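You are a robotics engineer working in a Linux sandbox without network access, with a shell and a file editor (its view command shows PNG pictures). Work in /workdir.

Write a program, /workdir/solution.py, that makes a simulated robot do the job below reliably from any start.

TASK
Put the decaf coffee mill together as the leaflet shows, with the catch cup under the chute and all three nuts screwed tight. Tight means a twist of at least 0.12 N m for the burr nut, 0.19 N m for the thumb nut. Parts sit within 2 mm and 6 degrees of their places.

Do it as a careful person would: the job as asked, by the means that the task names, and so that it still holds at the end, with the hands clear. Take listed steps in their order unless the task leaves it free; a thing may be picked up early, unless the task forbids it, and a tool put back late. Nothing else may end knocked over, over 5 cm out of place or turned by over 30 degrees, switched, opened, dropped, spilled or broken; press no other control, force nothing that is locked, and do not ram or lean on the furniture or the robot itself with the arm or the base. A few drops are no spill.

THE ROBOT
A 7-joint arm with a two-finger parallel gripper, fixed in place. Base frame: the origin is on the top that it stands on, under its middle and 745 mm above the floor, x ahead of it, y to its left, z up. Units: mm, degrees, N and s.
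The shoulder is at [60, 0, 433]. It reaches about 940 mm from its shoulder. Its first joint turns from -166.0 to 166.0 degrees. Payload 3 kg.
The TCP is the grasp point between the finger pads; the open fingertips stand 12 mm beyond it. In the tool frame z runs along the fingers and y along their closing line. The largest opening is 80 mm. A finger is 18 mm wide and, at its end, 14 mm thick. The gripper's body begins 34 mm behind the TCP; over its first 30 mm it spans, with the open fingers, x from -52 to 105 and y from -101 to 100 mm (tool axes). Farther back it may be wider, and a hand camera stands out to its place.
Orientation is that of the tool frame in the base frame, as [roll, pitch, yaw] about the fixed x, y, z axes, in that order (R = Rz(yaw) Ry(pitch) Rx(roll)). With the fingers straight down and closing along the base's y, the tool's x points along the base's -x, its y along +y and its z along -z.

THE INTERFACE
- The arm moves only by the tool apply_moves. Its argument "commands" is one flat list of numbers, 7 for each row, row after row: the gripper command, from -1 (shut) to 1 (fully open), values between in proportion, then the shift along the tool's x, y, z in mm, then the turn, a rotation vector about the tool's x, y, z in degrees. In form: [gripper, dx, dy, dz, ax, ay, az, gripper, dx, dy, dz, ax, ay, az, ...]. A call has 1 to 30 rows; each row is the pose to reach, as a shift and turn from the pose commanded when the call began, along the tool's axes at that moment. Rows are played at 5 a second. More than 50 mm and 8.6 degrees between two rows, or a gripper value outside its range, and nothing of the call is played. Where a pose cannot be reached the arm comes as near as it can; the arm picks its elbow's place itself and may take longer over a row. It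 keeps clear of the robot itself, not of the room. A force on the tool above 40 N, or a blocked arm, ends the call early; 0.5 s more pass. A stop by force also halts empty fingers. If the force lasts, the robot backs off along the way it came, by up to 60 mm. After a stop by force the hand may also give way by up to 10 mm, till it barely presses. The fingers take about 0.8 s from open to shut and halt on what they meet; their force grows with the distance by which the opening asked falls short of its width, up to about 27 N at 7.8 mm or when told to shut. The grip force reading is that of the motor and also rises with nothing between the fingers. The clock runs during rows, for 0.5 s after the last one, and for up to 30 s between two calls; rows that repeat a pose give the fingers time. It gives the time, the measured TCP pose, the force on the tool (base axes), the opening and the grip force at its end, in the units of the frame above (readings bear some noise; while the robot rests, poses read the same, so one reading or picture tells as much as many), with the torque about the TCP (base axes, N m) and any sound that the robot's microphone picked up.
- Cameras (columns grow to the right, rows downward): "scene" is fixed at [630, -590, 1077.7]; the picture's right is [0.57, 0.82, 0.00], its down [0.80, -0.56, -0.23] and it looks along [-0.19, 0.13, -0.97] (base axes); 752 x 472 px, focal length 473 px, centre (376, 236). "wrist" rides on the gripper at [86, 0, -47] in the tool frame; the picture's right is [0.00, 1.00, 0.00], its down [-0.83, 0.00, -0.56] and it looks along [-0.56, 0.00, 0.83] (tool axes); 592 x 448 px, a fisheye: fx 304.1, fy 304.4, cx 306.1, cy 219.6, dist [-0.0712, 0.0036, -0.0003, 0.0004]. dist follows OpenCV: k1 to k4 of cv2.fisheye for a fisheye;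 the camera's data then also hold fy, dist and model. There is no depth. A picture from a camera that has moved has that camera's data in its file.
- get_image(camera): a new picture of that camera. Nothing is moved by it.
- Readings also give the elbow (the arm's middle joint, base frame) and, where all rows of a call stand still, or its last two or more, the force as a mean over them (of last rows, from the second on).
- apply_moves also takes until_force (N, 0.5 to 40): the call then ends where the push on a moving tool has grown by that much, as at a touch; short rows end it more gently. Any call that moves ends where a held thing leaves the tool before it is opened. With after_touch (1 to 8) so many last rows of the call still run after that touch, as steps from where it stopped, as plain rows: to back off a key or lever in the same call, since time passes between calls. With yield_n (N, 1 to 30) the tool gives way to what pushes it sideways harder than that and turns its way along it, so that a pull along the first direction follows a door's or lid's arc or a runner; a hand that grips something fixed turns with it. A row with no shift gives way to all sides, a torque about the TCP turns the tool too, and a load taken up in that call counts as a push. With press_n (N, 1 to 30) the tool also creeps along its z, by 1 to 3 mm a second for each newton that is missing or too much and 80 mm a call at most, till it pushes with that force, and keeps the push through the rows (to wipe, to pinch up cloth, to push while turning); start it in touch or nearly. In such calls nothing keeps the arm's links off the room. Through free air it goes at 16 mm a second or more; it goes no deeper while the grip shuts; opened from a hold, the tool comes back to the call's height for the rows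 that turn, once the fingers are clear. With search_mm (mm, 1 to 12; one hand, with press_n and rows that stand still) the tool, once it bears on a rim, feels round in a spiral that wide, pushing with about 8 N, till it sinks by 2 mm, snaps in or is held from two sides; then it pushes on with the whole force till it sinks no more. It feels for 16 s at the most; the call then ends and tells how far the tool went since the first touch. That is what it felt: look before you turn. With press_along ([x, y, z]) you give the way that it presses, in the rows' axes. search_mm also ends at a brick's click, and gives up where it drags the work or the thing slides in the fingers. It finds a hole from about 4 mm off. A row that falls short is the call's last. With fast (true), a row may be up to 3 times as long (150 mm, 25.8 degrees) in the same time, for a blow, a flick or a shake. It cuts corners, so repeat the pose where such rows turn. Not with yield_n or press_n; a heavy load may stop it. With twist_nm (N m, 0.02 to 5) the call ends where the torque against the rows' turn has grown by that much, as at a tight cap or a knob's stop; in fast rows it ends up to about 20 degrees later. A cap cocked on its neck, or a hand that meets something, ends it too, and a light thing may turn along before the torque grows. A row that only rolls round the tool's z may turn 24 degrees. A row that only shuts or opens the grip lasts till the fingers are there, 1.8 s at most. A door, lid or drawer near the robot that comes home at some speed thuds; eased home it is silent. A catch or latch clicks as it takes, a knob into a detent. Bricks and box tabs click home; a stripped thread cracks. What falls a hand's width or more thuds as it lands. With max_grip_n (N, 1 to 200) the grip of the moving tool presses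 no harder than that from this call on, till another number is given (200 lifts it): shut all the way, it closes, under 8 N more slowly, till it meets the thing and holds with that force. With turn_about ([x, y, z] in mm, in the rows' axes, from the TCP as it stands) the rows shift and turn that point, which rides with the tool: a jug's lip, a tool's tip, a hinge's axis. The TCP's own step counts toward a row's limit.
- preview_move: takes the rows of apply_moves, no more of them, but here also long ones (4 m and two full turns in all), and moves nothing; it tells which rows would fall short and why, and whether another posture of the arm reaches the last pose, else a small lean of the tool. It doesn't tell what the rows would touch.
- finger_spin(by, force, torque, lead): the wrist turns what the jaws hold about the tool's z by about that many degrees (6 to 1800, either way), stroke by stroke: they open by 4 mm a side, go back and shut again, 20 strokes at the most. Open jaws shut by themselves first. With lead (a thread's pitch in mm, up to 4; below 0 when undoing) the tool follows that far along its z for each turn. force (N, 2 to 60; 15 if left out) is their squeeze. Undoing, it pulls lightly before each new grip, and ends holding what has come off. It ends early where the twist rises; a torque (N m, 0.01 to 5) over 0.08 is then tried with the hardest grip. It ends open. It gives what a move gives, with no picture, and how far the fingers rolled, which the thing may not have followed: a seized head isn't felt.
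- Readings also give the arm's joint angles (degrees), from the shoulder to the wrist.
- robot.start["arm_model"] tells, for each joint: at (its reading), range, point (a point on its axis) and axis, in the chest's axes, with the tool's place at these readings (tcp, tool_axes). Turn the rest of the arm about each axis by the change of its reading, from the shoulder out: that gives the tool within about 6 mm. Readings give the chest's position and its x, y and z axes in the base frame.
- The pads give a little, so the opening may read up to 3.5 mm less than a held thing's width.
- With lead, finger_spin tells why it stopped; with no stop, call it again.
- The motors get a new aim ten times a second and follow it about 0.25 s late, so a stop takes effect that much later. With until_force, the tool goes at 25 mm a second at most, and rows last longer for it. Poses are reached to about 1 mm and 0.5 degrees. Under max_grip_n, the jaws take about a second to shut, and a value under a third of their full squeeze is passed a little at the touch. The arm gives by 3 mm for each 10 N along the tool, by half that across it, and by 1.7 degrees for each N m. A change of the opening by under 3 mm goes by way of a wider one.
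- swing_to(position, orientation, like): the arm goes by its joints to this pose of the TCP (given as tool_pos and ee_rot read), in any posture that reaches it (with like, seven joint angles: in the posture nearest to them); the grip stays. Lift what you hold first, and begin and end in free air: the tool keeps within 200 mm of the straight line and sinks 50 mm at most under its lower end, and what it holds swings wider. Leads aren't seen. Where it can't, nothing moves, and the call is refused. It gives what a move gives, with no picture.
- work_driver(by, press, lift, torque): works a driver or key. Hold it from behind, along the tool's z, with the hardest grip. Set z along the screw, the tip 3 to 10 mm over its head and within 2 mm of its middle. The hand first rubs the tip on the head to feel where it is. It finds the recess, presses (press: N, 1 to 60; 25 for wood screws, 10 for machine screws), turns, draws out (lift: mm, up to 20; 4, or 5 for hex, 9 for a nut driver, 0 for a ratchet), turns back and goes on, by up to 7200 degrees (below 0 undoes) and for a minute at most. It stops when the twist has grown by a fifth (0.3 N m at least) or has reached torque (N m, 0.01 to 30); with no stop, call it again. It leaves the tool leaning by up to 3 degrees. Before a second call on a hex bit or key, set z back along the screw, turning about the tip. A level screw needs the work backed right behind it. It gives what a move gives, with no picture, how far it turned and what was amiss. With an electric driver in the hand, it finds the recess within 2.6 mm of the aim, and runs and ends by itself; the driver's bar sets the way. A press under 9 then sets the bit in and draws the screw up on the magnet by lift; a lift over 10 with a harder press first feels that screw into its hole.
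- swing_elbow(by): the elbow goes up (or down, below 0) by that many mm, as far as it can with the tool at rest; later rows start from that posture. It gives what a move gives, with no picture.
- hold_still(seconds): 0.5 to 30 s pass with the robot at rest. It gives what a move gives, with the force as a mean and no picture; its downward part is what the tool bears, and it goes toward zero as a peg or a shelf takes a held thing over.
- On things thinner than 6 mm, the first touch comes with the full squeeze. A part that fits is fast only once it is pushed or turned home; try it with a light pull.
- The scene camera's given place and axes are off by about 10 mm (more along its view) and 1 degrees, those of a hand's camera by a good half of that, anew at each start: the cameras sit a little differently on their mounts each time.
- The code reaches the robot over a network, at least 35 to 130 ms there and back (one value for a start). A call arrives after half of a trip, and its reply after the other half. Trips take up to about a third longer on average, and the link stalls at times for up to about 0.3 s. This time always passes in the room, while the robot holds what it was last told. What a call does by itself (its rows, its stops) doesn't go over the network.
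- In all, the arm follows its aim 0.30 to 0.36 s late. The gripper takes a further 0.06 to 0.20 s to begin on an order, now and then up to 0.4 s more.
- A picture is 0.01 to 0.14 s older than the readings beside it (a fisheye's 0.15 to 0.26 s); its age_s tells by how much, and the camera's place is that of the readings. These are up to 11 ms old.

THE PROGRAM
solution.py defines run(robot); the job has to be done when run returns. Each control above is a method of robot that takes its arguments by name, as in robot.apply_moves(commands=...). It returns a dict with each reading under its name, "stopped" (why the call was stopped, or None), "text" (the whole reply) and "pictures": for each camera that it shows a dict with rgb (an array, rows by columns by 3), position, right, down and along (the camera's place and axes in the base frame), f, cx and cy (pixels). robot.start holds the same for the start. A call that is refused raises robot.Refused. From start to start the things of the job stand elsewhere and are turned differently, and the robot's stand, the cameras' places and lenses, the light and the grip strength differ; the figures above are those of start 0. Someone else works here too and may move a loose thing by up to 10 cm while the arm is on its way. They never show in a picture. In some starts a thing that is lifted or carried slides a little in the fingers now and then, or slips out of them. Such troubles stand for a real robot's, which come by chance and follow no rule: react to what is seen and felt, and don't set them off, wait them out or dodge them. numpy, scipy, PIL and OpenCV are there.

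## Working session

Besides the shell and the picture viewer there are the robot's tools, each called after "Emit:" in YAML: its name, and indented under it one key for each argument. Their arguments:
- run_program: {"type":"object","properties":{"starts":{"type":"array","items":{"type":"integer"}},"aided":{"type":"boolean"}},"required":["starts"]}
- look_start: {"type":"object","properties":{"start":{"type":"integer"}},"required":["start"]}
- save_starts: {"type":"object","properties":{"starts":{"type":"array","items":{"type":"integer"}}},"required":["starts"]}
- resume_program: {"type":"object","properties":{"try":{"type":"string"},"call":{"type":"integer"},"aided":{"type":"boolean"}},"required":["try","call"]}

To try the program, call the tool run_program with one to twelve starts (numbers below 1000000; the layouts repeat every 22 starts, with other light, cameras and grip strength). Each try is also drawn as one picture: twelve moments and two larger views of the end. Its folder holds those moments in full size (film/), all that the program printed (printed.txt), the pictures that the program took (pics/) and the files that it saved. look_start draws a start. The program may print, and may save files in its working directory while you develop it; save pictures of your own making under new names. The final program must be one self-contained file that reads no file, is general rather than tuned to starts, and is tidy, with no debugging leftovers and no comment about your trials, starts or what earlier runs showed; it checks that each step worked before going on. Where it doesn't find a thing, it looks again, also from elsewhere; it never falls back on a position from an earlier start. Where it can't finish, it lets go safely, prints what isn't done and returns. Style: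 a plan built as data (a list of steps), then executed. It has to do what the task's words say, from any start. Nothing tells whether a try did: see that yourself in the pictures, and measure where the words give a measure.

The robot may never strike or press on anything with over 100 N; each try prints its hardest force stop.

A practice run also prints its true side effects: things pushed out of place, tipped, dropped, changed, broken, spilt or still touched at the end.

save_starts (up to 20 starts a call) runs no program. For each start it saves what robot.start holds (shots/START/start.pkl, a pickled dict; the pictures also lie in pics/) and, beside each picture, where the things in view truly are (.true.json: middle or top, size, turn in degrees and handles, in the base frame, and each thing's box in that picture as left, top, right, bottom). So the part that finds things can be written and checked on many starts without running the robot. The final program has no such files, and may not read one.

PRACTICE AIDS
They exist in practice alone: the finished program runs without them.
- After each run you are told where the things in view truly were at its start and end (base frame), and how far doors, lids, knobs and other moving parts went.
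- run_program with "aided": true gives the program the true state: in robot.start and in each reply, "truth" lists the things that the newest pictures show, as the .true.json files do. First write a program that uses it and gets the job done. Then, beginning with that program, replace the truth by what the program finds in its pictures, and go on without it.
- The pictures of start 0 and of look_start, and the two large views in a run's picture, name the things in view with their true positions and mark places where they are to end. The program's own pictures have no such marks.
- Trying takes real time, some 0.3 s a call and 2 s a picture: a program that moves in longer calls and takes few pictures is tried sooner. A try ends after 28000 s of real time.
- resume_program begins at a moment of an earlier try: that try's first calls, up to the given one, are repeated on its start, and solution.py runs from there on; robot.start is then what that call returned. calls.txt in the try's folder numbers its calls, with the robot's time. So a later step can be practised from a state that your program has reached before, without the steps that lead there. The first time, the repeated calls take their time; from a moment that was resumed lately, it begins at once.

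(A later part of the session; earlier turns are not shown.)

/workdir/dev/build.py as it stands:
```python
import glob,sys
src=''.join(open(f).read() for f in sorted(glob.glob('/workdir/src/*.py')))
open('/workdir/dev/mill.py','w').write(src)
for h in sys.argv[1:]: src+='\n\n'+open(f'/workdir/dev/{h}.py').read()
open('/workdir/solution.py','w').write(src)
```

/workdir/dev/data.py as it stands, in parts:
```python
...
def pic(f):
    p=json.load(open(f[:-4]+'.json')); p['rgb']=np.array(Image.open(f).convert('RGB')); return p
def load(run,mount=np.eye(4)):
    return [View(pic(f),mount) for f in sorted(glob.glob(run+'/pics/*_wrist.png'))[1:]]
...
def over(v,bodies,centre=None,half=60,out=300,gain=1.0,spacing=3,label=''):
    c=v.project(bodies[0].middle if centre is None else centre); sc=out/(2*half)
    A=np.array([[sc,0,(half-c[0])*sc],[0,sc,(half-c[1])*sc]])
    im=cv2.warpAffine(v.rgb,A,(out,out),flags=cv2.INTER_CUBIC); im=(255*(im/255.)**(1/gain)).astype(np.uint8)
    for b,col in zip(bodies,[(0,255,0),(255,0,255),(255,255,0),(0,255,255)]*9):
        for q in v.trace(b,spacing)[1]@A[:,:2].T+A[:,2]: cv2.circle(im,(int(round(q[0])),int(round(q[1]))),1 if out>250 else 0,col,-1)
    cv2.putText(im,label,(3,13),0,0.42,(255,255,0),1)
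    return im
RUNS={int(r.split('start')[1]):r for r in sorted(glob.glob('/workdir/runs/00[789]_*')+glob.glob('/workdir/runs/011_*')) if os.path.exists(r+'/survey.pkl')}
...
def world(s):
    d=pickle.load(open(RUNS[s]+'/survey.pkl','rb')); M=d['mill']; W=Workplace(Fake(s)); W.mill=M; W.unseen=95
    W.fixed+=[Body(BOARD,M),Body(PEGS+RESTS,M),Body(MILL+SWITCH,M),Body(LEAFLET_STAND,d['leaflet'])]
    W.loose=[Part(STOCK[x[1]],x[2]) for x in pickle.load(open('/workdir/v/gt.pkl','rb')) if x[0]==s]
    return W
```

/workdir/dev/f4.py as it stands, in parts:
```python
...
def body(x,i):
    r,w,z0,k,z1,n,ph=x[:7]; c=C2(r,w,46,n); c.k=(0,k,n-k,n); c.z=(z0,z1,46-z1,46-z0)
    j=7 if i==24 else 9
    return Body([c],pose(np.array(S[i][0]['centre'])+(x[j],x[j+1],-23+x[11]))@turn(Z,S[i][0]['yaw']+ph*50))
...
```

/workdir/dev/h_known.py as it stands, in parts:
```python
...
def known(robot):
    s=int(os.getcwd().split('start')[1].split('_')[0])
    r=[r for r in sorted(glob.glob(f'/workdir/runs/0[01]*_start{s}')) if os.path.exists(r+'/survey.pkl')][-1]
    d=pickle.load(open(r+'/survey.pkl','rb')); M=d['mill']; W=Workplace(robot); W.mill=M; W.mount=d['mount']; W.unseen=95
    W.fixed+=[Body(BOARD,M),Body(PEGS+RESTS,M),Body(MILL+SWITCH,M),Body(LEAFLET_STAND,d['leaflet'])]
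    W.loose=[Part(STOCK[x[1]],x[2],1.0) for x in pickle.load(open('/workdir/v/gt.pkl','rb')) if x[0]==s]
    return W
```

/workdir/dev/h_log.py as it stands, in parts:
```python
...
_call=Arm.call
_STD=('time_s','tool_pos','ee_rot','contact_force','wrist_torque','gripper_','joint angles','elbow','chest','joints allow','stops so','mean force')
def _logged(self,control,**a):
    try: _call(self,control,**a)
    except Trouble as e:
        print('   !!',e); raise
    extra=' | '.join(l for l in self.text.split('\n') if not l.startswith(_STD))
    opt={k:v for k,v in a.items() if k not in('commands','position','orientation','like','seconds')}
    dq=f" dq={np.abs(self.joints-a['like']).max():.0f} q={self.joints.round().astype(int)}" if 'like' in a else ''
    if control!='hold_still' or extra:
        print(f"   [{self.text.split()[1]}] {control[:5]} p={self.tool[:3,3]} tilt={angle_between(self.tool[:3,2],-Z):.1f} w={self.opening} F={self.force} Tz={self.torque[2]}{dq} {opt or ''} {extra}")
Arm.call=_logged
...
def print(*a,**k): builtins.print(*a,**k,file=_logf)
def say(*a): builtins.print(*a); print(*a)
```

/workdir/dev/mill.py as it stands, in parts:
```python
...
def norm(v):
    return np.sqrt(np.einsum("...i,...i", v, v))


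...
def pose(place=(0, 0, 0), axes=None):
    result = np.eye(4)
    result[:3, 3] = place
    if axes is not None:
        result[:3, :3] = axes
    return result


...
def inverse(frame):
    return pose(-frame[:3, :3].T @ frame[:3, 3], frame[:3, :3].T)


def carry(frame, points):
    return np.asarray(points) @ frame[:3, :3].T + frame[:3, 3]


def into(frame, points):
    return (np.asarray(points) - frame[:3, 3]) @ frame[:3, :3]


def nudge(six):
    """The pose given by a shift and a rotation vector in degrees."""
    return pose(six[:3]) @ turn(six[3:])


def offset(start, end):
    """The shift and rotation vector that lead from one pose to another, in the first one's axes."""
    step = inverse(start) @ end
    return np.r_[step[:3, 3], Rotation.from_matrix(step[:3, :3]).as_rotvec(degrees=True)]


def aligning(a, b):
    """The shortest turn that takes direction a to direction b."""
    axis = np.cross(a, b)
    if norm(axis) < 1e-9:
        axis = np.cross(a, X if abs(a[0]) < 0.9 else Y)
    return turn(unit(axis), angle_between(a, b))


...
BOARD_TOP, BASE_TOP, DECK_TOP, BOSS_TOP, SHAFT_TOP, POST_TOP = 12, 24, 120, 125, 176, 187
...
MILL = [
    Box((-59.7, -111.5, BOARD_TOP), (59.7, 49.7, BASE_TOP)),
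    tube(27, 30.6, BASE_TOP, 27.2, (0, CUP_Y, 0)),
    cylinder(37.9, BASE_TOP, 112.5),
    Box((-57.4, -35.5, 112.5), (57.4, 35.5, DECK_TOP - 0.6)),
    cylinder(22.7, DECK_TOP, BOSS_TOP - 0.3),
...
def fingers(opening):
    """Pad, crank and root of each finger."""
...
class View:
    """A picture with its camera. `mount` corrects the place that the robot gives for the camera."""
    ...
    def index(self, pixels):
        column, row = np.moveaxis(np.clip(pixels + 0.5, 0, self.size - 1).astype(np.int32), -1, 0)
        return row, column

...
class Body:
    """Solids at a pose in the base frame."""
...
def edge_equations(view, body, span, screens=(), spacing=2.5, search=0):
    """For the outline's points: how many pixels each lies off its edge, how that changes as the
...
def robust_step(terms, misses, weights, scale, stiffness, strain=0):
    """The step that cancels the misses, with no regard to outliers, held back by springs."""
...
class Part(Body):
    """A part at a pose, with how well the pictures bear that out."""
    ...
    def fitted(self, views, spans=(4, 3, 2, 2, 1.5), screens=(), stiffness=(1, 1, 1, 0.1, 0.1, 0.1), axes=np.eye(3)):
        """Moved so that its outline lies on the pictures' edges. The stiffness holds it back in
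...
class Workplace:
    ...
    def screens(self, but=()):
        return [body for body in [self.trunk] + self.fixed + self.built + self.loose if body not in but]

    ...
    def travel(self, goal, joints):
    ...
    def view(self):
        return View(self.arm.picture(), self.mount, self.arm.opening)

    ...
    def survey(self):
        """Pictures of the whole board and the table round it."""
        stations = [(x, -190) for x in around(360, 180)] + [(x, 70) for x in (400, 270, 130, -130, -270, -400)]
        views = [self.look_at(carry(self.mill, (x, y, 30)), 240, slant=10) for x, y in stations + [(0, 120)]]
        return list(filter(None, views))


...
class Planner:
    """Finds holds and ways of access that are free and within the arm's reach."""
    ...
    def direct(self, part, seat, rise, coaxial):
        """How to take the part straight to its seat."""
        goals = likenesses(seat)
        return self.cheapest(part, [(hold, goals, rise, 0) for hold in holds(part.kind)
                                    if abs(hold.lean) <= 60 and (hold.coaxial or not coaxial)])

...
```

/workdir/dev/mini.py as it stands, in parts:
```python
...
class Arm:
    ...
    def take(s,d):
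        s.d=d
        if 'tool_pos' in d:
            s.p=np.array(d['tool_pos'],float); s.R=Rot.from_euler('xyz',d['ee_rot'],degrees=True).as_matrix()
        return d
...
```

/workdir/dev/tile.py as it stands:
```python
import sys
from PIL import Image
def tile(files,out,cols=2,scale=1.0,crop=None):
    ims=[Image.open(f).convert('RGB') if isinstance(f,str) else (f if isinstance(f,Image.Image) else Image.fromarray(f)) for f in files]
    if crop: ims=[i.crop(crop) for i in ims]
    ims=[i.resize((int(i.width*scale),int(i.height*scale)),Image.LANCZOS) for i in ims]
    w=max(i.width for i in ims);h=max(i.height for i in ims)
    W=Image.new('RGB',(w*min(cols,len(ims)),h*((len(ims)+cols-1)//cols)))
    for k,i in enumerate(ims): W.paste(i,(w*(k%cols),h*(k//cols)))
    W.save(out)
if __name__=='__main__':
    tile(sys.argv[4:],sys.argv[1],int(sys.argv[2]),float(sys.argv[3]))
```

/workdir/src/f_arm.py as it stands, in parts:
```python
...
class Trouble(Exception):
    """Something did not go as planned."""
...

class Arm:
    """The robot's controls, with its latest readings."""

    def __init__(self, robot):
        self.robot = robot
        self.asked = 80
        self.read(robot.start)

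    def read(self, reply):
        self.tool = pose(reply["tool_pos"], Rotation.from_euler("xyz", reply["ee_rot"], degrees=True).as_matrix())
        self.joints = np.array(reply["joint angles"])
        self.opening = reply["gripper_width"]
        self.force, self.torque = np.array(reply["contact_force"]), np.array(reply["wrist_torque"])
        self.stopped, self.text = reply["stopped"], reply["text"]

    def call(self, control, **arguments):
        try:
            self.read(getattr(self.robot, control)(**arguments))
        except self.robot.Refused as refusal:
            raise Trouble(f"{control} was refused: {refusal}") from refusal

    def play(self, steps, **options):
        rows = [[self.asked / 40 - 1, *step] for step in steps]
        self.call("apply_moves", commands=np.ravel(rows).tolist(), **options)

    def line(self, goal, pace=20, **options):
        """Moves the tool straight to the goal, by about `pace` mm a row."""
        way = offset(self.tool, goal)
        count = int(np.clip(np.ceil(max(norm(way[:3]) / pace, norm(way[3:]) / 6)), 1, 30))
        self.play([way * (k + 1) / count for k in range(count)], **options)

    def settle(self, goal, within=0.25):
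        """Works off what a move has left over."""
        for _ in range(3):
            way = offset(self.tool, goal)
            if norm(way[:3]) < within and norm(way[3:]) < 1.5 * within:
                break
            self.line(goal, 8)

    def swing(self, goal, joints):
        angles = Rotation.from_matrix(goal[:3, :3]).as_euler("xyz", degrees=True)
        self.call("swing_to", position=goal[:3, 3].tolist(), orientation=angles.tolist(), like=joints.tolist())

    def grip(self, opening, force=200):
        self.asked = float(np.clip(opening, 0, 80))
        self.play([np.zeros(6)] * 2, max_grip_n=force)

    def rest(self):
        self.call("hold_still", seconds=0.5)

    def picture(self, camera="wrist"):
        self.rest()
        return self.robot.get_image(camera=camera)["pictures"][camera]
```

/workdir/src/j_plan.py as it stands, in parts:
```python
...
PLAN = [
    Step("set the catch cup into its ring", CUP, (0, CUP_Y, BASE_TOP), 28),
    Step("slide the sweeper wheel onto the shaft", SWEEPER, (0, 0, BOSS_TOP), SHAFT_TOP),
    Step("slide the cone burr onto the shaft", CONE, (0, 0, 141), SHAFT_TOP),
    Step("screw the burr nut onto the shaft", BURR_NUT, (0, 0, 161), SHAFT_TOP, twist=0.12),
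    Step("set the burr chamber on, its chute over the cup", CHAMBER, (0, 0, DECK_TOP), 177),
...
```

Emit:
run_program:
  starts: [9]
  aided: true

```text
start 9: the program ran to its end; ended at 323 s after 118 calls; force stops 0; side effects: none; picture: runs/012_start9/film.png
truly, at the start (base frame, mm): catch cup middle [589.0, -292.0, 43.0], turned 145.0 degrees; sweeper wheel middle [526.0, 126.0, 20.0], turned 147.0 degrees; cone burr middle [670.0, -18.0, 22.0], turned 121.0 degrees; burr chamber middle [657.0, -222.0, 28.0], turned 52.0 degrees; ring burr middle [813.0, -245.0, 13.0], turned 150.0 degrees; bridge plate middle [315.0, 18.0, 28.0], turned 135.0 degrees; spring middle [586.0, -46.0, 35.0], turned 172.0 degrees; spring middle [342.0, -122.0, 23.0], turned 137.0 degrees; hopper middle [430.0, 150.0, 52.0], turned 63.0 degrees; hopper lid middle [288.0, 231.0, 28.0], turned 47.0 degrees; burr nut middle [753.0, -100.0, 20.0], turned -129.0 degrees; thumb nut middle [484.0, -202.0, 19.0], turned -66.0 degrees; thumb nut middle [487.0, 196.0, 7.0], turned -135.0 degrees; mill base middle [460.0, -70.0, 100.0], turned 135.0 degrees; blue parts board middle [488.0, -42.0, 14.0], turned 135.0 degrees
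truly, at the end (base frame, mm): catch cup middle [490.0, -41.0, 58.0], turned -154.0 degrees; sweeper wheel middle [438.0, -92.0, 134.0], turned 117.0 degrees; cone burr middle [438.0, -92.0, 152.0], turned 90.0 degrees; burr chamber middle [657.0, -222.0, 28.0], turned 52.0 degrees; ring burr middle [813.0, -246.0, 13.0], turned 150.0 degrees; bridge plate middle [315.0, 18.0, 28.0], turned 135.0 degrees; spring middle [586.0, -46.0, 35.0], turned 172.0 degrees; spring middle [342.0, -122.0, 23.0], turned 137.0 degrees; hopper middle [430.0, 150.0, 52.0], turned 63.0 degrees; hopper lid middle [288.0, 231.0, 28.0], turned 47.0 degrees; burr nut middle [438.0, -92.0, 170.0], turned -119.0 degrees; thumb nut middle [484.0, -202.0, 19.0], turned -66.0 degrees; thumb nut middle [487.0, 196.0, 7.0], turned -135.0 degrees; mill base middle [460.0, -70.0, 100.0], turned 135.0 degrees; blue parts board middle [488.0, -42.0, 14.0], turned 135.0 degrees; coffee mill leaflet middle [400.0, -435.0, 133.0], turned 115.0 degrees
catch cup z 27.0 of 24 F [-0.2  0.4  0.4]
   seen [ -0.65 -72.16  26.03] 0.3 0.71
sweeper wheel z 140.6 of 125 F [-0.1  0.6 -1.7]
   seen [  0.05  -0.2  125.98] 0.1 0.83
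cone burr z 141.9 of 141 F [-0.1  0.5  0.2]
   seen [ -0.09   0.39 141.98] 0.0 0.76
burr nut z 170.3 of 161 F [0.5 0.5 0.4]
['chest axes: [[1.0, 0.0, 0.0], [0.0, 1.0, 0.0], [0.0, 0.0, 1.0]]', 'fingers rolled: 720.0', 'strokes: 5'] 167.1726802750476
['chest axes: [[1.0, 0.0, 0.0], [0.0, 1.0, 0.0], [0.0, 0.0, 1.0]]', 'fingers rolled: 720.0', 'strokes: 6'] 164.8736667848527
['chest axes: [[1.0, 0.0, 0.0], [0.0, 1.0, 0.0], [0.0, 0.0, 1.0]]', 'fingers rolled: 720.0', 'strokes: 6'] 162.67521982843544
['fingers rolled: 1.0', 'strokes: 2', 'stopped: the twist at the wrist rose to the torque asked for'] 162.37511766310973
   seen [ -0.21  -0.2  162.42] 0.1 1.17
```

```bash
cd /workdir && cut -c1-330 runs/012_start9/log.txt | grep -v swing; ls runs/012_start9 runs/012_start9/pics | head -50 | tr '\n' ' '
```

```text
== set the catch cup into its ring
   [7.1] apply p=[466.  237.5 347.6] tilt=0.0 w=67.8 F=[ 0.6  0.7 -0.2] Tz=0.02 {'max_grip_n': 200} 
   [14.0] apply p=[ 590.1 -292.2  117.1] tilt=14.9 w=67.8 F=[ 0.1  1.2 -0.5] Tz=0.02  
   [14.9] apply p=[ 590.2 -293.1  115.6] tilt=14.9 w=67.8 F=[-0.3  0.4  0.4] Tz=0.01  
   [15.8] apply p=[ 590.  -292.   116.9] tilt=14.9 w=67.8 F=[ 0.8  0.8 -0.2] Tz=-0.01  
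hover fit [-0.33  0.35 -0.08  0.05  0.13  0.01] 0.9818837529739622 hold -15 [ 0.78  0.   59.4 ]
   [19.8] apply p=[ 589.6 -292.1   71.2] tilt=15.6 w=67.8 F=[ 0.  -0.3  0.1] Tz=0.03 {'until_force': 6} 
   [20.8] apply p=[ 589.5 -292.    71.3] tilt=14.9 w=67.8 F=[-0.1  0.   0.2] Tz=0.02  
   [21.7] apply p=[ 589.5 -292.    71.3] tilt=14.9 w=67.8 F=[ 0.1  0.6 -0.9] Tz=0.0  
   [22.6] apply p=[ 590.7 -291.8   71. ] tilt=14.9 w=67.8 F=[0.  0.7 0.2] Tz=0.01  
   [24.6] apply p=[ 590.5 -292.1   71.9] tilt=14.9 w=51.2 F=[0.  0.2 0.9] Tz=-0.02 {'max_grip_n': 25} 
   [26.3] apply p=[ 590.2 -292.8  116.3] tilt=14.9 w=51.2 F=[-0.1  0.9 -0.7] Tz=-0.01  
in hand [-0.93 -0.54 -0.1 ] 0.8294732269434663 0.9526927917156573
   [35.5] apply p=[491.1 -40.   91.9] tilt=14.0 w=51.2 F=[-0.3 -0.3 -0.3] Tz=0.01  
   [36.4] apply p=[491.  -40.   91.7] tilt=14.0 w=51.2 F=[ 0.1  0.  -1.9] Tz=0.01  
   [37.3] apply p=[492.2 -40.5  92.5] tilt=14.4 w=51.2 F=[ 0.8  0.2 -0.8] Tz=-0.01  
   [38.2] apply p=[491.  -39.1  91. ] tilt=14.0 w=51.2 F=[ 1.   0.3 -0.4] Tz=-0.02  
in hand2 [ 1.04 -0.04 -0.41] 0.26072408068520303 1.0083175434336962
   [41.1] apply p=[491.6 -40.4  86.7] tilt=14.0 w=50.9 F=[-0.2  0.4  0.4] Tz=0.01 {'until_force': 4} stopped in row 5: the force on the tool changed by as much as was asked; the commanded pose now lies on the row's line, as far along as the tool got
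catch cup z 27.0 of 24 F [-0.2  0.4  0.4]
   [42.6] apply p=[491.5 -40.4  86.7] tilt=14.0 w=61.2 F=[ 0.9  0.9 -0.9] Tz=0.01 {'max_grip_n': 200} 
   [44.0] apply p=[490.7 -39.6 115.6] tilt=14.0 w=61.2 F=[-0.6  0.2  0.8] Tz=-0.03  
   seen [ -0.65 -72.16  26.03] 0.3 0.71
== slide the sweeper wheel onto the shaft
   [50.3] apply p=[490.8 -39.7 115.5] tilt=14.0 w=34.1 F=[-0.3 -0.3 -0.8] Tz=0.03 {'max_grip_n': 200} 
hover fit [-0.07  0.11 -0.01  0.03  0.02 -0.  ] 0.9229912715885974 hold 0 [ 0.   0.  21.5]
   [57.1] apply p=[526.3 126.1  33.3] tilt=0.0 w=34.1 F=[-0.3  1.   0.1] Tz=-0.01 {'until_force': 6} 
   [58.0] apply p=[526.1 126.1  33.2] tilt=0.0 w=34.1 F=[0.1 0.  0.8] Tz=-0.01  
   [59.0] apply p=[526.1 126.3  34. ] tilt=0.0 w=34.1 F=[0.2 0.8 1. ] Tz=0.01  
   [59.9] apply p=[526.2 126.2  33. ] tilt=0.0 w=34.1 F=[-0.2  0.   0.5] Tz=0.0  
   [61.6] apply p=[526.1 126.3  33.9] tilt=0.0 w=17.1 F=[0.5 1.3 0.3] Tz=-0.02 {'max_grip_n': 25} 
   [63.3] apply p=[525.3 126.   77.9] tilt=0.0 w=17.1 F=[ 0.2 -0.6 -0.7] Tz=-0.05  
in hand [ 0.32 -0.29  0.02] 1.23756880580801 0.9704961796925344
   [69.2] apply p=[438.7 -91.8 201.3] tilt=1.3 w=17.1 F=[ 0.3  0.2 -1. ] Tz=-0.03  
   [70.1] apply p=[438.4 -91.7 202.3] tilt=1.3 w=17.1 F=[0.5 0.6 0.1] Tz=0.0  
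   [71.0] apply p=[438.4 -91.7 202.2] tilt=1.3 w=17.1 F=[-0.5 -0.5 -0.6] Tz=0.04  
   [71.9] apply p=[438.4 -91.7 202.2] tilt=1.3 w=17.1 F=[ 0.1 -0.6 -0.5] Tz=0.02  
in hand2 [-0.08 -0.37  0.06] 0.04144034414199853 0.9202683420786155
   [78.3] apply p=[438.5 -92.1 162.5] tilt=1.3 w=17.1 F=[-0.1  0.6 -1.7] Tz=0.02 {'until_force': 4} stopped in row 23: the force on the tool changed by as much as was asked; the commanded pose now lies on the row's line, as far along as the tool got
sweeper wheel z 140.6 of 125 F [-0.1  0.6 -1.7]
   [79.6] apply p=[439.2 -91.6 162.4] tilt=1.3 w=27.2 F=[0.2 0.6 0.5] Tz=-0.01 {'max_grip_n': 200} 
   [82.0] apply p=[438.3 -91.7 238.3] tilt=1.3 w=27.2 F=[-0.5 -0.3 -0.9] Tz=0.0  
   seen [  0.05  -0.2  125.98] 0.1 0.83
== slide the cone burr onto the shaft
   [87.8] apply p=[438.3 -91.6 238.1] tilt=1.3 w=45.2 F=[-0.1  0.3 -0.6] Tz=-0.03 {'max_grip_n': 200} 
   [91.2] apply p=[670.3 -18.   70.7] tilt=0.1 w=45.2 F=[-0.4  0.1  0.4] Tz=-0.02  
hover fit [ 0.12  0.07 -0.02 -0.   -0.01 -0.  ] 0.8048074151541629 hold 0 [ 0.   0.  13.5]
   [95.2] apply p=[670.6 -18.2  25.1] tilt=0.0 w=45.2 F=[-0.2 -0.3 -0.7] Tz=0.01 {'until_force': 6} 
   [96.1] apply p=[670.4 -17.8  25.9] tilt=0.0 w=45.2 F=[0.1 0.7 1.1] Tz=0.0  
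   [97.0] apply p=[669.3 -18.3  24.9] tilt=0.0 w=45.2 F=[-0.7 -0.1  0.1] Tz=-0.01  
   [98.0] apply p=[670.6 -18.   26.1] tilt=0.0 w=45.2 F=[-0.2 -0.2  0.3] Tz=0.01  
   [99.7] apply p=[670.7 -18.   26.2] tilt=0.1 w=29.4 F=[-0.4  0.3 -0.3] Tz=0.02 {'max_grip_n': 25} 
   [101.4] apply p=[670.5 -18.   70.2] tilt=0.0 w=29.4 F=[-0.2 -0.1  0.3] Tz=0.06  
in hand [-0.25 -0.42  0.15] 0.5638544997531121 0.7542099287618844
   [109.0] apply p=[439.3 -91.7 194.7] tilt=0.6 w=29.4 F=[ 0.3 -0.5 -0.9] Tz=-0.02  
   [109.9] apply p=[438.5 -92.9 194.2] tilt=0.7 w=29.4 F=[-0.2 -0.1 -1.4] Tz=-0.02  
   [110.9] apply p=[439.2 -91.6 195.2] tilt=0.6 w=29.4 F=[-1.2 -0.3  0.2] Tz=-0.04  
   [111.8] apply p=[438.6 -92.9 193.5] tilt=0.7 w=29.4 F=[ 0.5 -0.4 -1. ] Tz=0.03  
in hand2 [-0.16  0.05 -0.2 ] 0.05370666795621027 0.6741069252887567
   [118.1] apply p=[438.6 -92.6 156.3] tilt=0.4 w=29.3 F=[-0.1  0.5  0.2] Tz=-0.01 {'until_force': 4} stopped in row 21: the force on the tool changed by as much as was asked; the commanded pose now lies on the row's line, as far along as the tool got
cone burr z 141.9 of 141 F [-0.1  0.5  0.2]
   [119.4] apply p=[438.6 -92.5 156.2] tilt=0.4 w=38.2 F=[-0.6 -0.5  0. ] Tz=-0.01 {'max_grip_n': 200} 
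   [121.5] apply p=[438.9 -93.2 216.5] tilt=0.4 w=38.2 F=[-1.  -0.1  0.2] Tz=0.0  
   seen [ -0.09   0.39 141.98] 0.0 0.76
== screw the burr nut onto the shaft
   [125.9] apply p=[438.7 -93.1 216.2] tilt=0.4 w=38.2 F=[ 0.4 -0.6 -0.3] Tz=0.01 {'max_grip_n': 200} 
hover fit [-0.02  0.23 -0.01  0.    0.01 -0.  ] 0.9375425517429194 hold 0 [ 0.   0.  13.5]
   [134.8] apply p=[752.9 -99.4  25.7] tilt=0.2 w=38.2 F=[ 0.7 -0.3  0.4] Tz=0.0 {'until_force': 6} 
   [135.7] apply p=[752.8 -99.2  24.9] tilt=0.3 w=38.2 F=[-0.2 -0.2  0.6] Tz=-0.01  
   [136.6] apply p=[752.7 -98.9  25.8] tilt=0.4 w=38.2 F=[ 0.4 -0.3  0.1] Tz=0.01  
   [137.5] apply p=[752.9 -98.8  25.8] tilt=0.2 w=38.2 F=[ 0.3 -0.1 -0.5] Tz=0.01  
   [139.2] apply p=[752.9 -98.9  25.8] tilt=0.2 w=21.0 F=[-0.1  0.6 -0.2] Tz=-0.02 {'max_grip_n': 25} 
   [140.9] apply p=[752.7 -99.6  70. ] tilt=0.3 w=21.0 F=[ 0.6 -0.8 -0.6] Tz=0.01  
in hand [ 0.3  -1.11 -0.08] 0.6124322385171997 0.8255288957688339
   [148.9] apply p=[438.4 -92.6 193.7] tilt=0.2 w=21.0 F=[-0.3 -0.3  0.2] Tz=-0.02  
   [149.8] apply p=[438.2 -92.6 193.5] tilt=0.8 w=21.0 F=[-0.4 -0.2  0.1] Tz=0.0  
   [150.7] apply p=[438.2 -92.5 193.3] tilt=0.7 w=21.0 F=[ 0.5  0.2 -0.1] Tz=-0.02  
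   [151.6] apply p=[438.  -92.3 194.2] tilt=0.2 w=21.0 F=[ 0.3 -0.1  0.2] Tz=0.01  
in hand2 [-0.03  0.43 -0.12] 0.7483598181589887 0.8614935335836461
   [154.9] apply p=[437.9 -91.7 184. ] tilt=0.2 w=21.0 F=[0.5 0.5 0.4] Tz=0.0 {'until_force': 4} stopped in row 7: the force on the tool changed by as much as was asked; the commanded pose now lies on the row's line, as far along as the tool got
burr nut z 170.3 of 161 F [0.5 0.5 0.4]
   [197.1] finge p=[438.4 -92.3 180.9] tilt=0.5 w=33.5 F=[0.  0.3 0. ] Tz=-0.01 {'by': 720, 'lead': 1.5, 'torque': 0.156} fingers rolled: 720.0 | strokes: 5
['chest axes: [[1.0, 0.0, 0.0], [0.0, 1.0, 0.0], [0.0, 0.0, 1.0]]', 'fingers rolled: 720.0', 'strokes: 5'] 167.1726802750476
   [250.5] finge p=[437.6 -91.8 178.6] tilt=0.9 w=32.7 F=[ 0.  -0.1  0.2] Tz=0.03 {'by': 720, 'lead': 1.5, 'torque': 0.156} fingers rolled: 720.0 | strokes: 6
['chest axes: [[1.0, 0.0, 0.0], [0.0, 1.0, 0.0], [0.0, 0.0, 1.0]]', 'fingers rolled: 720.0', 'strokes: 6'] 164.8736667848527
   [303.8] finge p=[438.  -92.2 176.4] tilt=1.2 w=33.3 F=[ 1.1  0.7 -0.1] Tz=-0.01 {'by': 720, 'lead': 1.5, 'torque': 0.156} fingers rolled: 720.0 | strokes: 6
['chest axes: [[1.0, 0.0, 0.0], [0.0, 1.0, 0.0], [0.0, 0.0, 1.0]]', 'fingers rolled: 720.0', 'strokes: 6'] 162.67521982843544
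   [317.2] finge p=[438.1 -92.2 176.1] tilt=1.1 w=33.4 F=[ 0.5 -0.4  0.4] Tz=0.03 {'by': 720, 'lead': 1.5, 'torque': 0.156} fingers rolled: 1.0 | strokes: 2 | stopped: the twist at the wrist rose to the torque asked for
['fingers rolled: 1.0', 'strokes: 2', 'stopped: the twist at the wrist rose to the torque asked for'] 162.37511766310973
   [320.2] apply p=[438.1 -92.2 176.1] tilt=1.1 w=31.2 F=[-0.5  0.1 -0.3] Tz=-0.03 {'max_grip_n': 200} 
   [321.9] apply p=[438.3 -92.8 216.2] tilt=1.1 w=31.2 F=[0.4 0.1 0.6] Tz=-0.01  
   seen [ -0.21  -0.2  162.42] 0.1 1.17
runs/012_start9: calls.txt film film.png log.txt pics printed.txt solution.py  runs/012_start9/pics: 000_scene.json 000_scene.png 000_wrist.json 000_wrist.png 009_wrist.json 009_wrist.png 019_wrist.json 019_wrist.png 029_wrist.json 029_wrist.png 035_wrist.json 035_wrist.png 041_wrist.json 041_wrist.png 051_wrist.json 051_wrist.png 060_wrist.json 060_wrist.png 066_wrist.json 066_wrist.png 072_wrist.json 072_wrist.png 082_wrist.json 082_wrist.png 091_wrist.json 091_wrist.png 098_wrist.json 098_wrist.png 104_wrist.json 104_wrist.png 114_wrist.json 114_wrist.png 123_wrist.json 123_wrist.png 128_wrist.json 128_wrist.png 132_wrist.json 132_wrist.png 136_wrist.json 136_wrist.png 
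```

View /workdir/runs/012_start9/film.png

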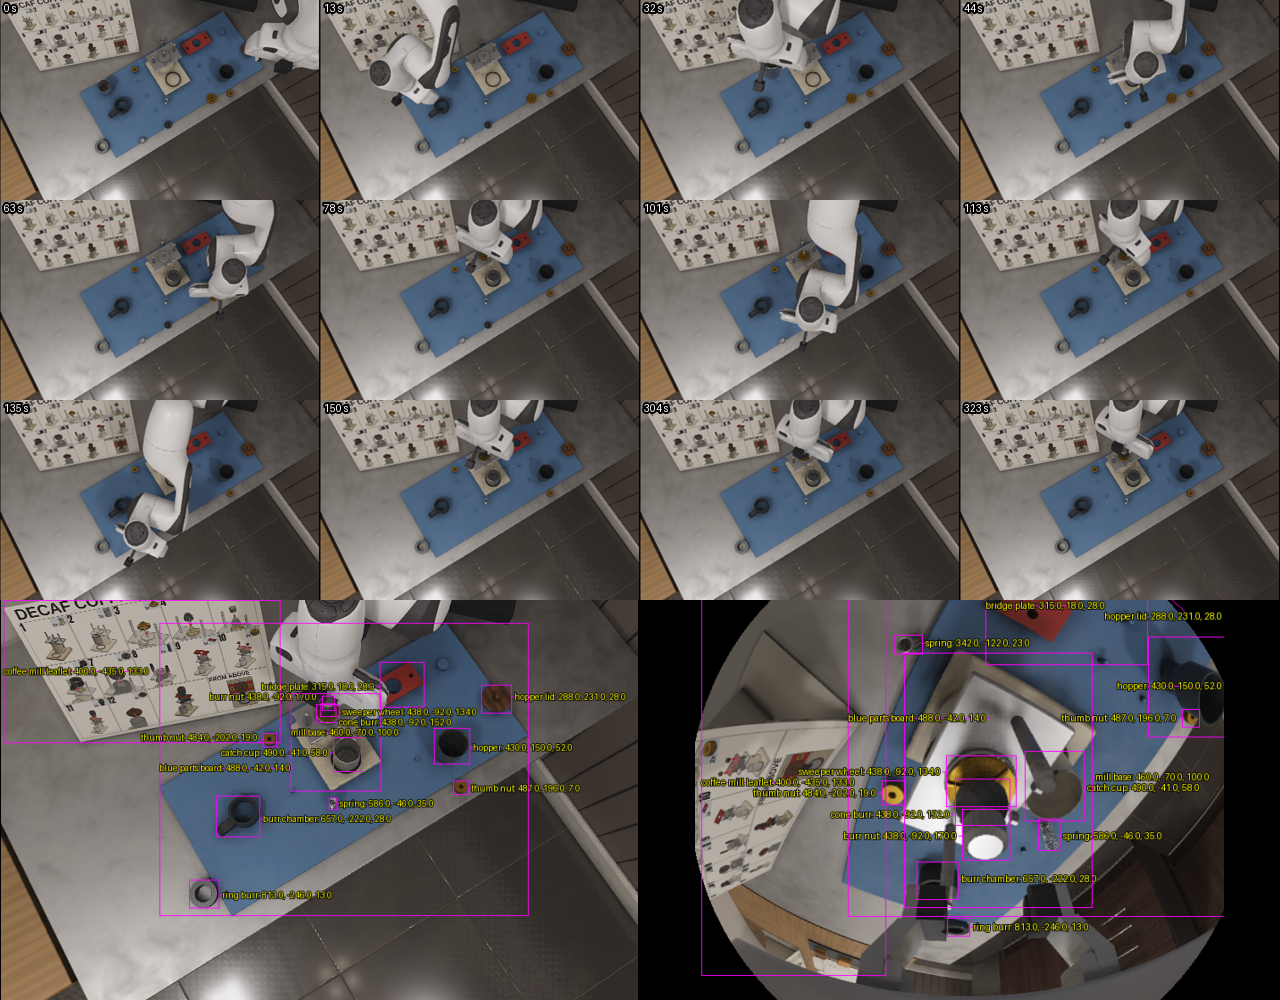

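```bash
cd /workdir/dev && python3 -c "
from data import *
W=world(9)
d=pickle.load(open(RUNS[9]+'/survey.pkl','rb'))
v=View(pic('../runs/012_start9/pics/060_wrist.png'),d['mount'],17)
T=inverse(W.mill)@v.tool; print(T)
v2=View(pic('../runs/012_start9/pics/066_wrist.png'),d['mount'],27)
ims=[over(x,[Body(MILL,W.mill),Body(fingers(x.opening),x.tool)],carry(W.mill,(0,0,160)),half=h,out=640,spacing=6) for x,h in ((v,200),(v2,100))]
Image.fromarray(np.hstack(ims)).save('../v/a.png')
"; sed -n 55,66p ../runs/012_start9/calls.txt | cut -c1-200
```

```text
[[ -0.87  -0.5    0.02   0.36]
 [ -0.5    0.87   0.01  -0.53]
 [ -0.02   0.    -1.   201.97]
 [  0.     0.     0.     1.  ]]
55 87.8 s apply_moves
56 90.3 s swing_to
57 91.2 s apply_moves
58 92.3 s hold_still
59 92.4 s get_image
60 95.2 s apply_moves
61 96.1 s apply_moves
62 97.0 s apply_moves
63 98.0 s apply_moves
64 99.7 s apply_moves
65 101.4 s apply_moves
66 102.5 s hold_still
```

View /workdir/v/a.png

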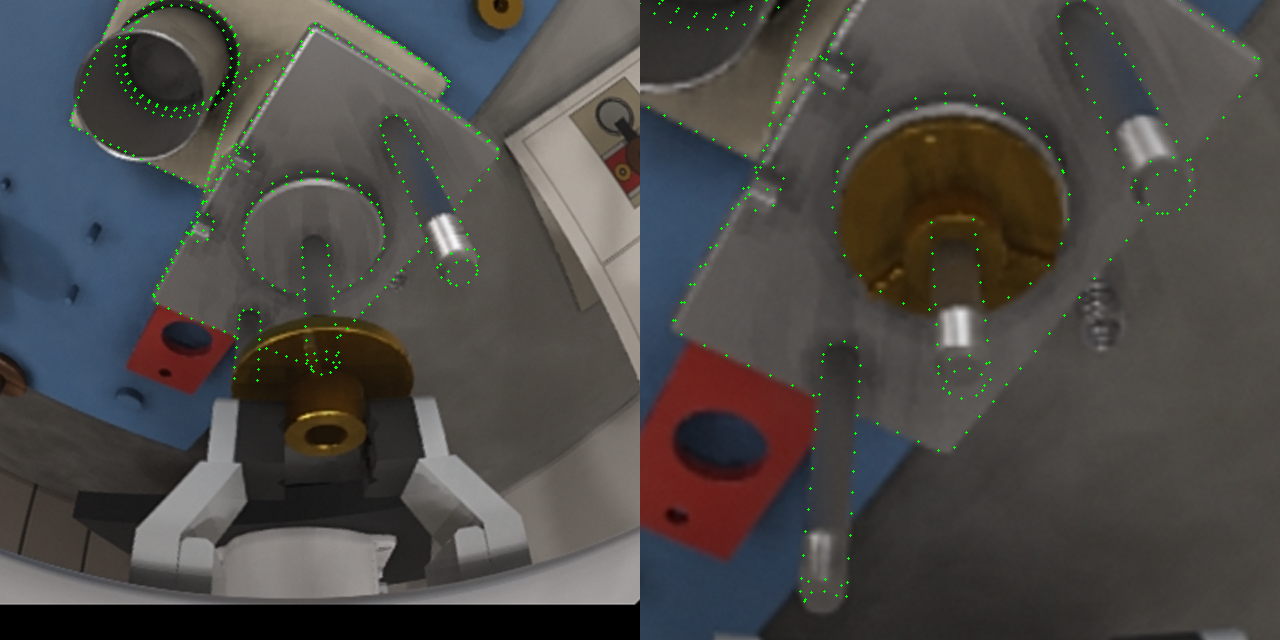

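```bash
cd /workdir && python3 - <<'EOF'
import re
s=open('src/f_arm.py').read()
i=s.index('class Arm:')
s=s[:i]+'''class Arm:
    """The robot's controls, with its latest readings and the pose that it was last told to take."""

    def __init__(self, robot):
        self.robot = robot
        self.asked, self.aim = 80, np.eye(4)
        self.read(robot.start)

    def read(self, reply):
        self.tool = pose(reply["tool_pos"], Rotation.from_euler("xyz", reply["ee_rot"], degrees=True).as_matrix())
        self.joints = np.array(reply["joint angles"])
        self.opening = reply["gripper_width"]
        self.force, self.torque = np.array(reply["contact_force"]), np.array(reply["wrist_torque"])
        self.stopped, self.text = reply["stopped"], reply["text"]
        if norm(offset(self.aim, self.tool)) > 2:
            self.aim = self.tool

    def call(self, control, aim, **arguments):
        try:
            reply = getattr(self.robot, control)(**arguments)
        except self.robot.Refused as refusal:
            raise Trouble(f"{control} was refused: {refusal}") from refusal
        self.aim = aim
        self.read(reply)

    def play(self, steps, **options):
        rows = [[self.asked / 40 - 1, *step] for step in steps]
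        self.call("apply_moves", self.aim @ nudge(steps[-1]), commands=np.ravel(rows).tolist(), **options)

    def line(self, goal, pace=10, **options):
        """Moves the tool straight to the goal, by about `pace` mm a row."""
        way = offset(self.aim, goal)
        count = int(np.clip(np.ceil(max(norm(way[:3]) / pace, norm(way[3:]) / 5)), 1, 30))
        self.play([way * (k + 1) / count for k in range(count)], **options)

    def rise(self, by):
        self.line(pose(by * Z) @ self.aim)

    def swing(self, goal, joints):
        angles = Rotation.from_matrix(goal[:3, :3]).as_euler("xyz", degrees=True)
        self.call("swing_to", goal, position=goal[:3, 3].tolist(), orientation=angles.tolist(), like=joints.tolist())

    def press_down(self, force, **options):
        self.play([np.zeros(6)] * 5, press_n=force, press_along=(-self.tool[2, :3]).tolist(), **options)

    def spin(self, by, lead, torque):
        self.call("finger_spin", np.eye(4), by=by, lead=lead, torque=torque)
        self.asked = self.opening

    def grip(self, opening, force=200):
        self.asked = float(np.clip(opening, 0, 80))
        self.play([np.zeros(6)] * 2, max_grip_n=force)

    def picture(self, camera="wrist"):
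        self.call("hold_still", self.aim, seconds=0.5)
        return self.robot.get_image(camera=camera)["pictures"][camera]
'''
open('src/f_arm.py','w').write(s)
s=open('dev/h_log.py').read()
s=s.replace('def _logged(self,control,**a):\n    try: _call(self,control,**a)','def _logged(self,control,aim,**a):\n    try: _call(self,control,aim,**a)')
s=s.replace("""tilt={angle_between""","""e={(self.tool[:3,3]-aim[:3,3]).round(1)} tilt={angle_between""")
s=s.replace("""if not l.startswith(_STD))""","""if not l.startswith(_STD)).replace("the force on the tool changed by as much as was asked; the commanded pose now lies on the row's line, as far along as the tool got","TOUCH")""")
open('dev/h_log.py','w').write(s)
s=open('src/j_plan.py').read()
s=s.replace('(0, 0, BOSS_TOP)','(0, 0, 126)').replace('(0, 0, 141)','(0, 0, 142)').replace('(0, 0, 161)','(0, 0, 162.2)')
open('src/j_plan.py','w').write(s)
EOF
cat > dev/h_x1.py <<'EOF'
def shift_of(view,body,screens):
    frame=body.frame
    for span in (4,3,2,1.5):
        points,slopes,misses,weights=edge_equations(view,Body(body.solids,frame),span,screens)
        frame=pose((*robust_step(slopes[:,:2],misses,weights,0.25*span,np.array([20,20])),0))@frame
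    return frame[:3,3]-body.frame[:3,3]
def one(W,P,st):
    arm=W.arm
    part=[p for p in W.loose if p.kind is st.kind][0]; seat=Part(st.kind,W.mill@pose(st.seat))
    print('==',st.words)
    h,a,b=P.direct(part,seat,st.entry-st.seat[2]+25,st.twist>0)
    arm.grip(a.opening); W.travel(a.hover,a.joints)
    v=W.view(); p2=part.fitted([v],screens=W.screens([part]),stiffness=(1,1,1e4,1e4,1e4,1))
    print('hover fit',offset(part.frame,p2.frame),p2.score,'hold',h.lean,h.tool[:3,3])
    tool=pose(p2.middle-part.middle)@a.tool
    arm.line(tool,5,until_force=6)
    arm.grip(0,25)
    held=inverse(arm.tool)@p2.frame
    W.loose.remove(part)
    arm.line(a.hover,10)
    v=W.view(); p3=Part(st.kind,arm.tool@held); p4=p3.fitted([v],stiffness=(1e4,1,1,1e4,1e4,3),axes=arm.tool[:3,:3])
    print('in hand',arm.tool[:3,:3].T@(p4.middle-p3.middle),into(arm.tool,p4.middle),p4.tilt,p4.score)
    held=inverse(arm.tool)@p4.frame; W.load=Part(st.kind,held)
    W.travel(b.hover,b.joints)
    sh=np.zeros(3)
    def aim(dz):
        now=arm.tool@held; R=aligning(now[:3,2],Z)[:3,:3]@now[:3,:3]
        if st.kind.keyed: R=(b.tool@inverse(h.tool))[:3,:3]
        return pose(seat.frame[:3,3]+dz*Z+sh,R)@inverse(held)
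    up=st.entry-st.seat[2]
    v=W.view(); p3=Part(st.kind,arm.tool@held); p4=p3.fitted([v],stiffness=(1e4,1,1,1e4,1e4,3),axes=arm.tool[:3,:3])
    sh=shift_of(v,Body(MILL,W.mill),W.built+[p4])
    print('in hand2',arm.tool[:3,:3].T@(p4.middle-p3.middle),p4.tilt,p4.score,'mill shift',sh)
    arm.line(aim(up+4),6)
    arm.line(aim(-3),2,until_force=5)
    z=(arm.tool@held)[2,3]; say(st.kind.name,'z',round(z,1),'of',st.seat[2],'F',arm.force)
    if z>st.seat[2]+1.5+(9 if st.twist else 0):
        arm.press_down(8,search_mm=4); z=(arm.tool@held)[2,3]; say('  search z',round(z,1),arm.text.split('\n')[-1:])
    if st.twist:
        for k in range(3):
            arm.spin(1440,1.25,st.twist*1.4)
            say(arm.text.split('\n')[-3:],(arm.tool@held)[2,3],arm.stopped)
            if 'twist' in arm.text or 'torque ' in arm.text: break
    else: arm.grip(b.opening)
    W.load=None; W.built.append(seat)
    arm.rise(up+25)
    v=W.view(); p=seat.fitted([v],screens=W.screens([seat]),stiffness=(30,30,1,30,30,3))
    say('   seen',into(W.mill,p.frame[:3,3]),round(p.tilt,1),round(p.score,2))
def run(robot):
    W=known(robot); P=Planner(W)
    for st in PLAN: one(W,P,st)
EOF
python3 dev/build.py h_log h_known h_x1
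```

```text
(no output)
```

Emit:
run_program:
  starts: [14]
  aided: true

```text
start 14: the program crashed; ended at 483 s after 146 calls; force stops 0; side effects: none; picture: runs/013_start14/film.png
truly, at the start (base frame, mm): catch cup middle [404.0, -744.0, 43.0], turned 161.0 degrees; sweeper wheel middle [408.0, -537.0, 20.0], turned 144.0 degrees; cone burr middle [217.0, -732.0, 22.0], turned -81.0 degrees; burr chamber middle [301.0, -683.0, 28.0], turned -109.0 degrees; ring burr middle [175.0, -660.0, 23.0], turned 115.0 degrees; bridge plate middle [185.0, -260.0, 28.0], turned 90.0 degrees; spring middle [370.0, -262.0, 35.0], turned 63.0 degrees; spring middle [249.0, -54.0, 23.0], turned -56.0 degrees; hopper middle [263.0, -296.0, 52.0], turned 94.0 degrees; hopper lid middle [399.0, -115.0, 28.0], turned 44.0 degrees; burr nut middle [428.0, -379.0, 8.0], turned -144.0 degrees; thumb nut middle [357.0, -379.0, 19.0], turned -133.0 degrees; thumb nut middle [90.0, -298.0, 7.0], turned -22.0 degrees; mill base middle [226.0, -425.0, 100.0], turned 90.0 degrees; blue parts board middle [265.0, -425.0, 14.0], turned 90.0 degrees
truly, at the end (base frame, mm): catch cup middle [266.0, -425.0, 58.0], turned 36.0 degrees; cone burr middle [195.0, -425.0, 152.0], turned 53.0 degrees; burr chamber middle [213.0, -426.0, 136.0], turned 90.0 degrees; ring burr middle [196.0, -426.0, 155.0], turned -125.0 degrees; bridge plate middle [185.0, -260.0, 28.0], turned 90.0 degrees; spring middle [195.0, -470.0, 143.0], turned -177.0 degrees; spring middle [249.0, -54.0, 23.0], turned -56.0 degrees; hopper middle [263.0, -296.0, 52.0], turned 94.0 degrees; hopper lid middle [399.0, -115.0, 28.0], turned 44.0 degrees; burr nut middle [195.0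, -425.0, 170.0], turned -68.0 degrees; thumb nut middle [357.0, -379.0, 19.0], turned -133.0 degrees; thumb nut middle [90.0, -298.0, 7.0], turned -22.0 degrees; mill base middle [226.0, -425.0, 100.0], turned 90.0 degrees; blue parts board middle [265.0, -425.0, 14.0], turned 90.0 degrees; coffee mill leaflet middle [-47.0, -698.0, 133.0], turned 101.0 degrees
catch cup z 27.1 of 24 F [-2.6  0.4  2.2]
  search z 24.9 ['chest axes: [[1.0, 0.0, 0.0001], [0.0, 1.0, -0.0001], [-0.0001, 0.0001, 1.0]]']
   seen [ -0.49 -71.58  26.2 ] 0.1 0.7
sweeper wheel z 160.9 of 126 F [-0.5  0.1 -0.2]
  search z 125.3 ['stopped in row 5: it sank and bears again, or is held from two sides; the commanded pose is now the measured one']
   seen [  0.08   0.51 125.91] 0.1 1.0
cone burr z 171.2 of 142 F [-0.1 -0.5  0.6]
  search z 142.4 ['stopped in row 5: it sank and bears again, or is held from two sides; the commanded pose is now the measured one']
   seen [  0.02   0.51 142.33] 0.1 0.78
burr nut z 173.4 of 162.2 F [0.  0.6 0.5]
  search z 173.1 ['stopped in row 5: it sank and bears again, or is held from two sides; the commanded pose is now the measured one']
['chest axes: [[1.0, 0.0, 0.0], [0.0, 1.0, 0.0], [0.0, 0.0, 1.0]]', 'fingers rolled: 1190.0', 'strokes: 7'] 168.2853217398237 None
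['chest axes: [[1.0, 0.0, 0.0], [0.0, 1.0, 0.0], [0.0, 0.0, 1.0]]', 'fingers rolled: 900.0', 'strokes: 6'] 165.78444273958303 None
['fingers rolled: 181.0', 'strokes: 4', 'stopped: the twist at the wrist rose to the torque asked for'] 165.39372574838902 the twist at the wrist rose to the torque asked for
   seen [ -0.17   0.   162.34] 0.1 1.11
burr chamber z 123.9 of 120 F [0.  0.  0.4]
  search z 120.1 ['stopped in row 5: it sank and bears again, or is held from two sides; the commanded pose is now the measured one']
   seen [  0.28   0.89 119.54] 0.1 0.96
ring burr z 144.5 of 144 F [ 0.  -0.3 -2.2]
   seen [ -0.33  -0.29 142.65] 0.1 0.84
spring z 119.7 of 120 F [ 0.5 -0.5  0.4]
   seen [-43.99  -0.15 119.87] 0.0 1.08
Traceback (most recent call last):
  File "solution.py", line 1545, in run
    for st in PLAN: one(W,P,st)
                    ~~~^^^^^^^^
  File "solution.py", line 1506, in one
    arm.grip(a.opening); W.travel(a.hover,a.joints)
                         ~~~~~~~~^^^^^^^^^^^^^^^^^^
  File "solution.py", line 1165, in travel
    raise Trouble("there is no free way for the arm")
<run_path>.Trouble: there is no free way for the arm
```

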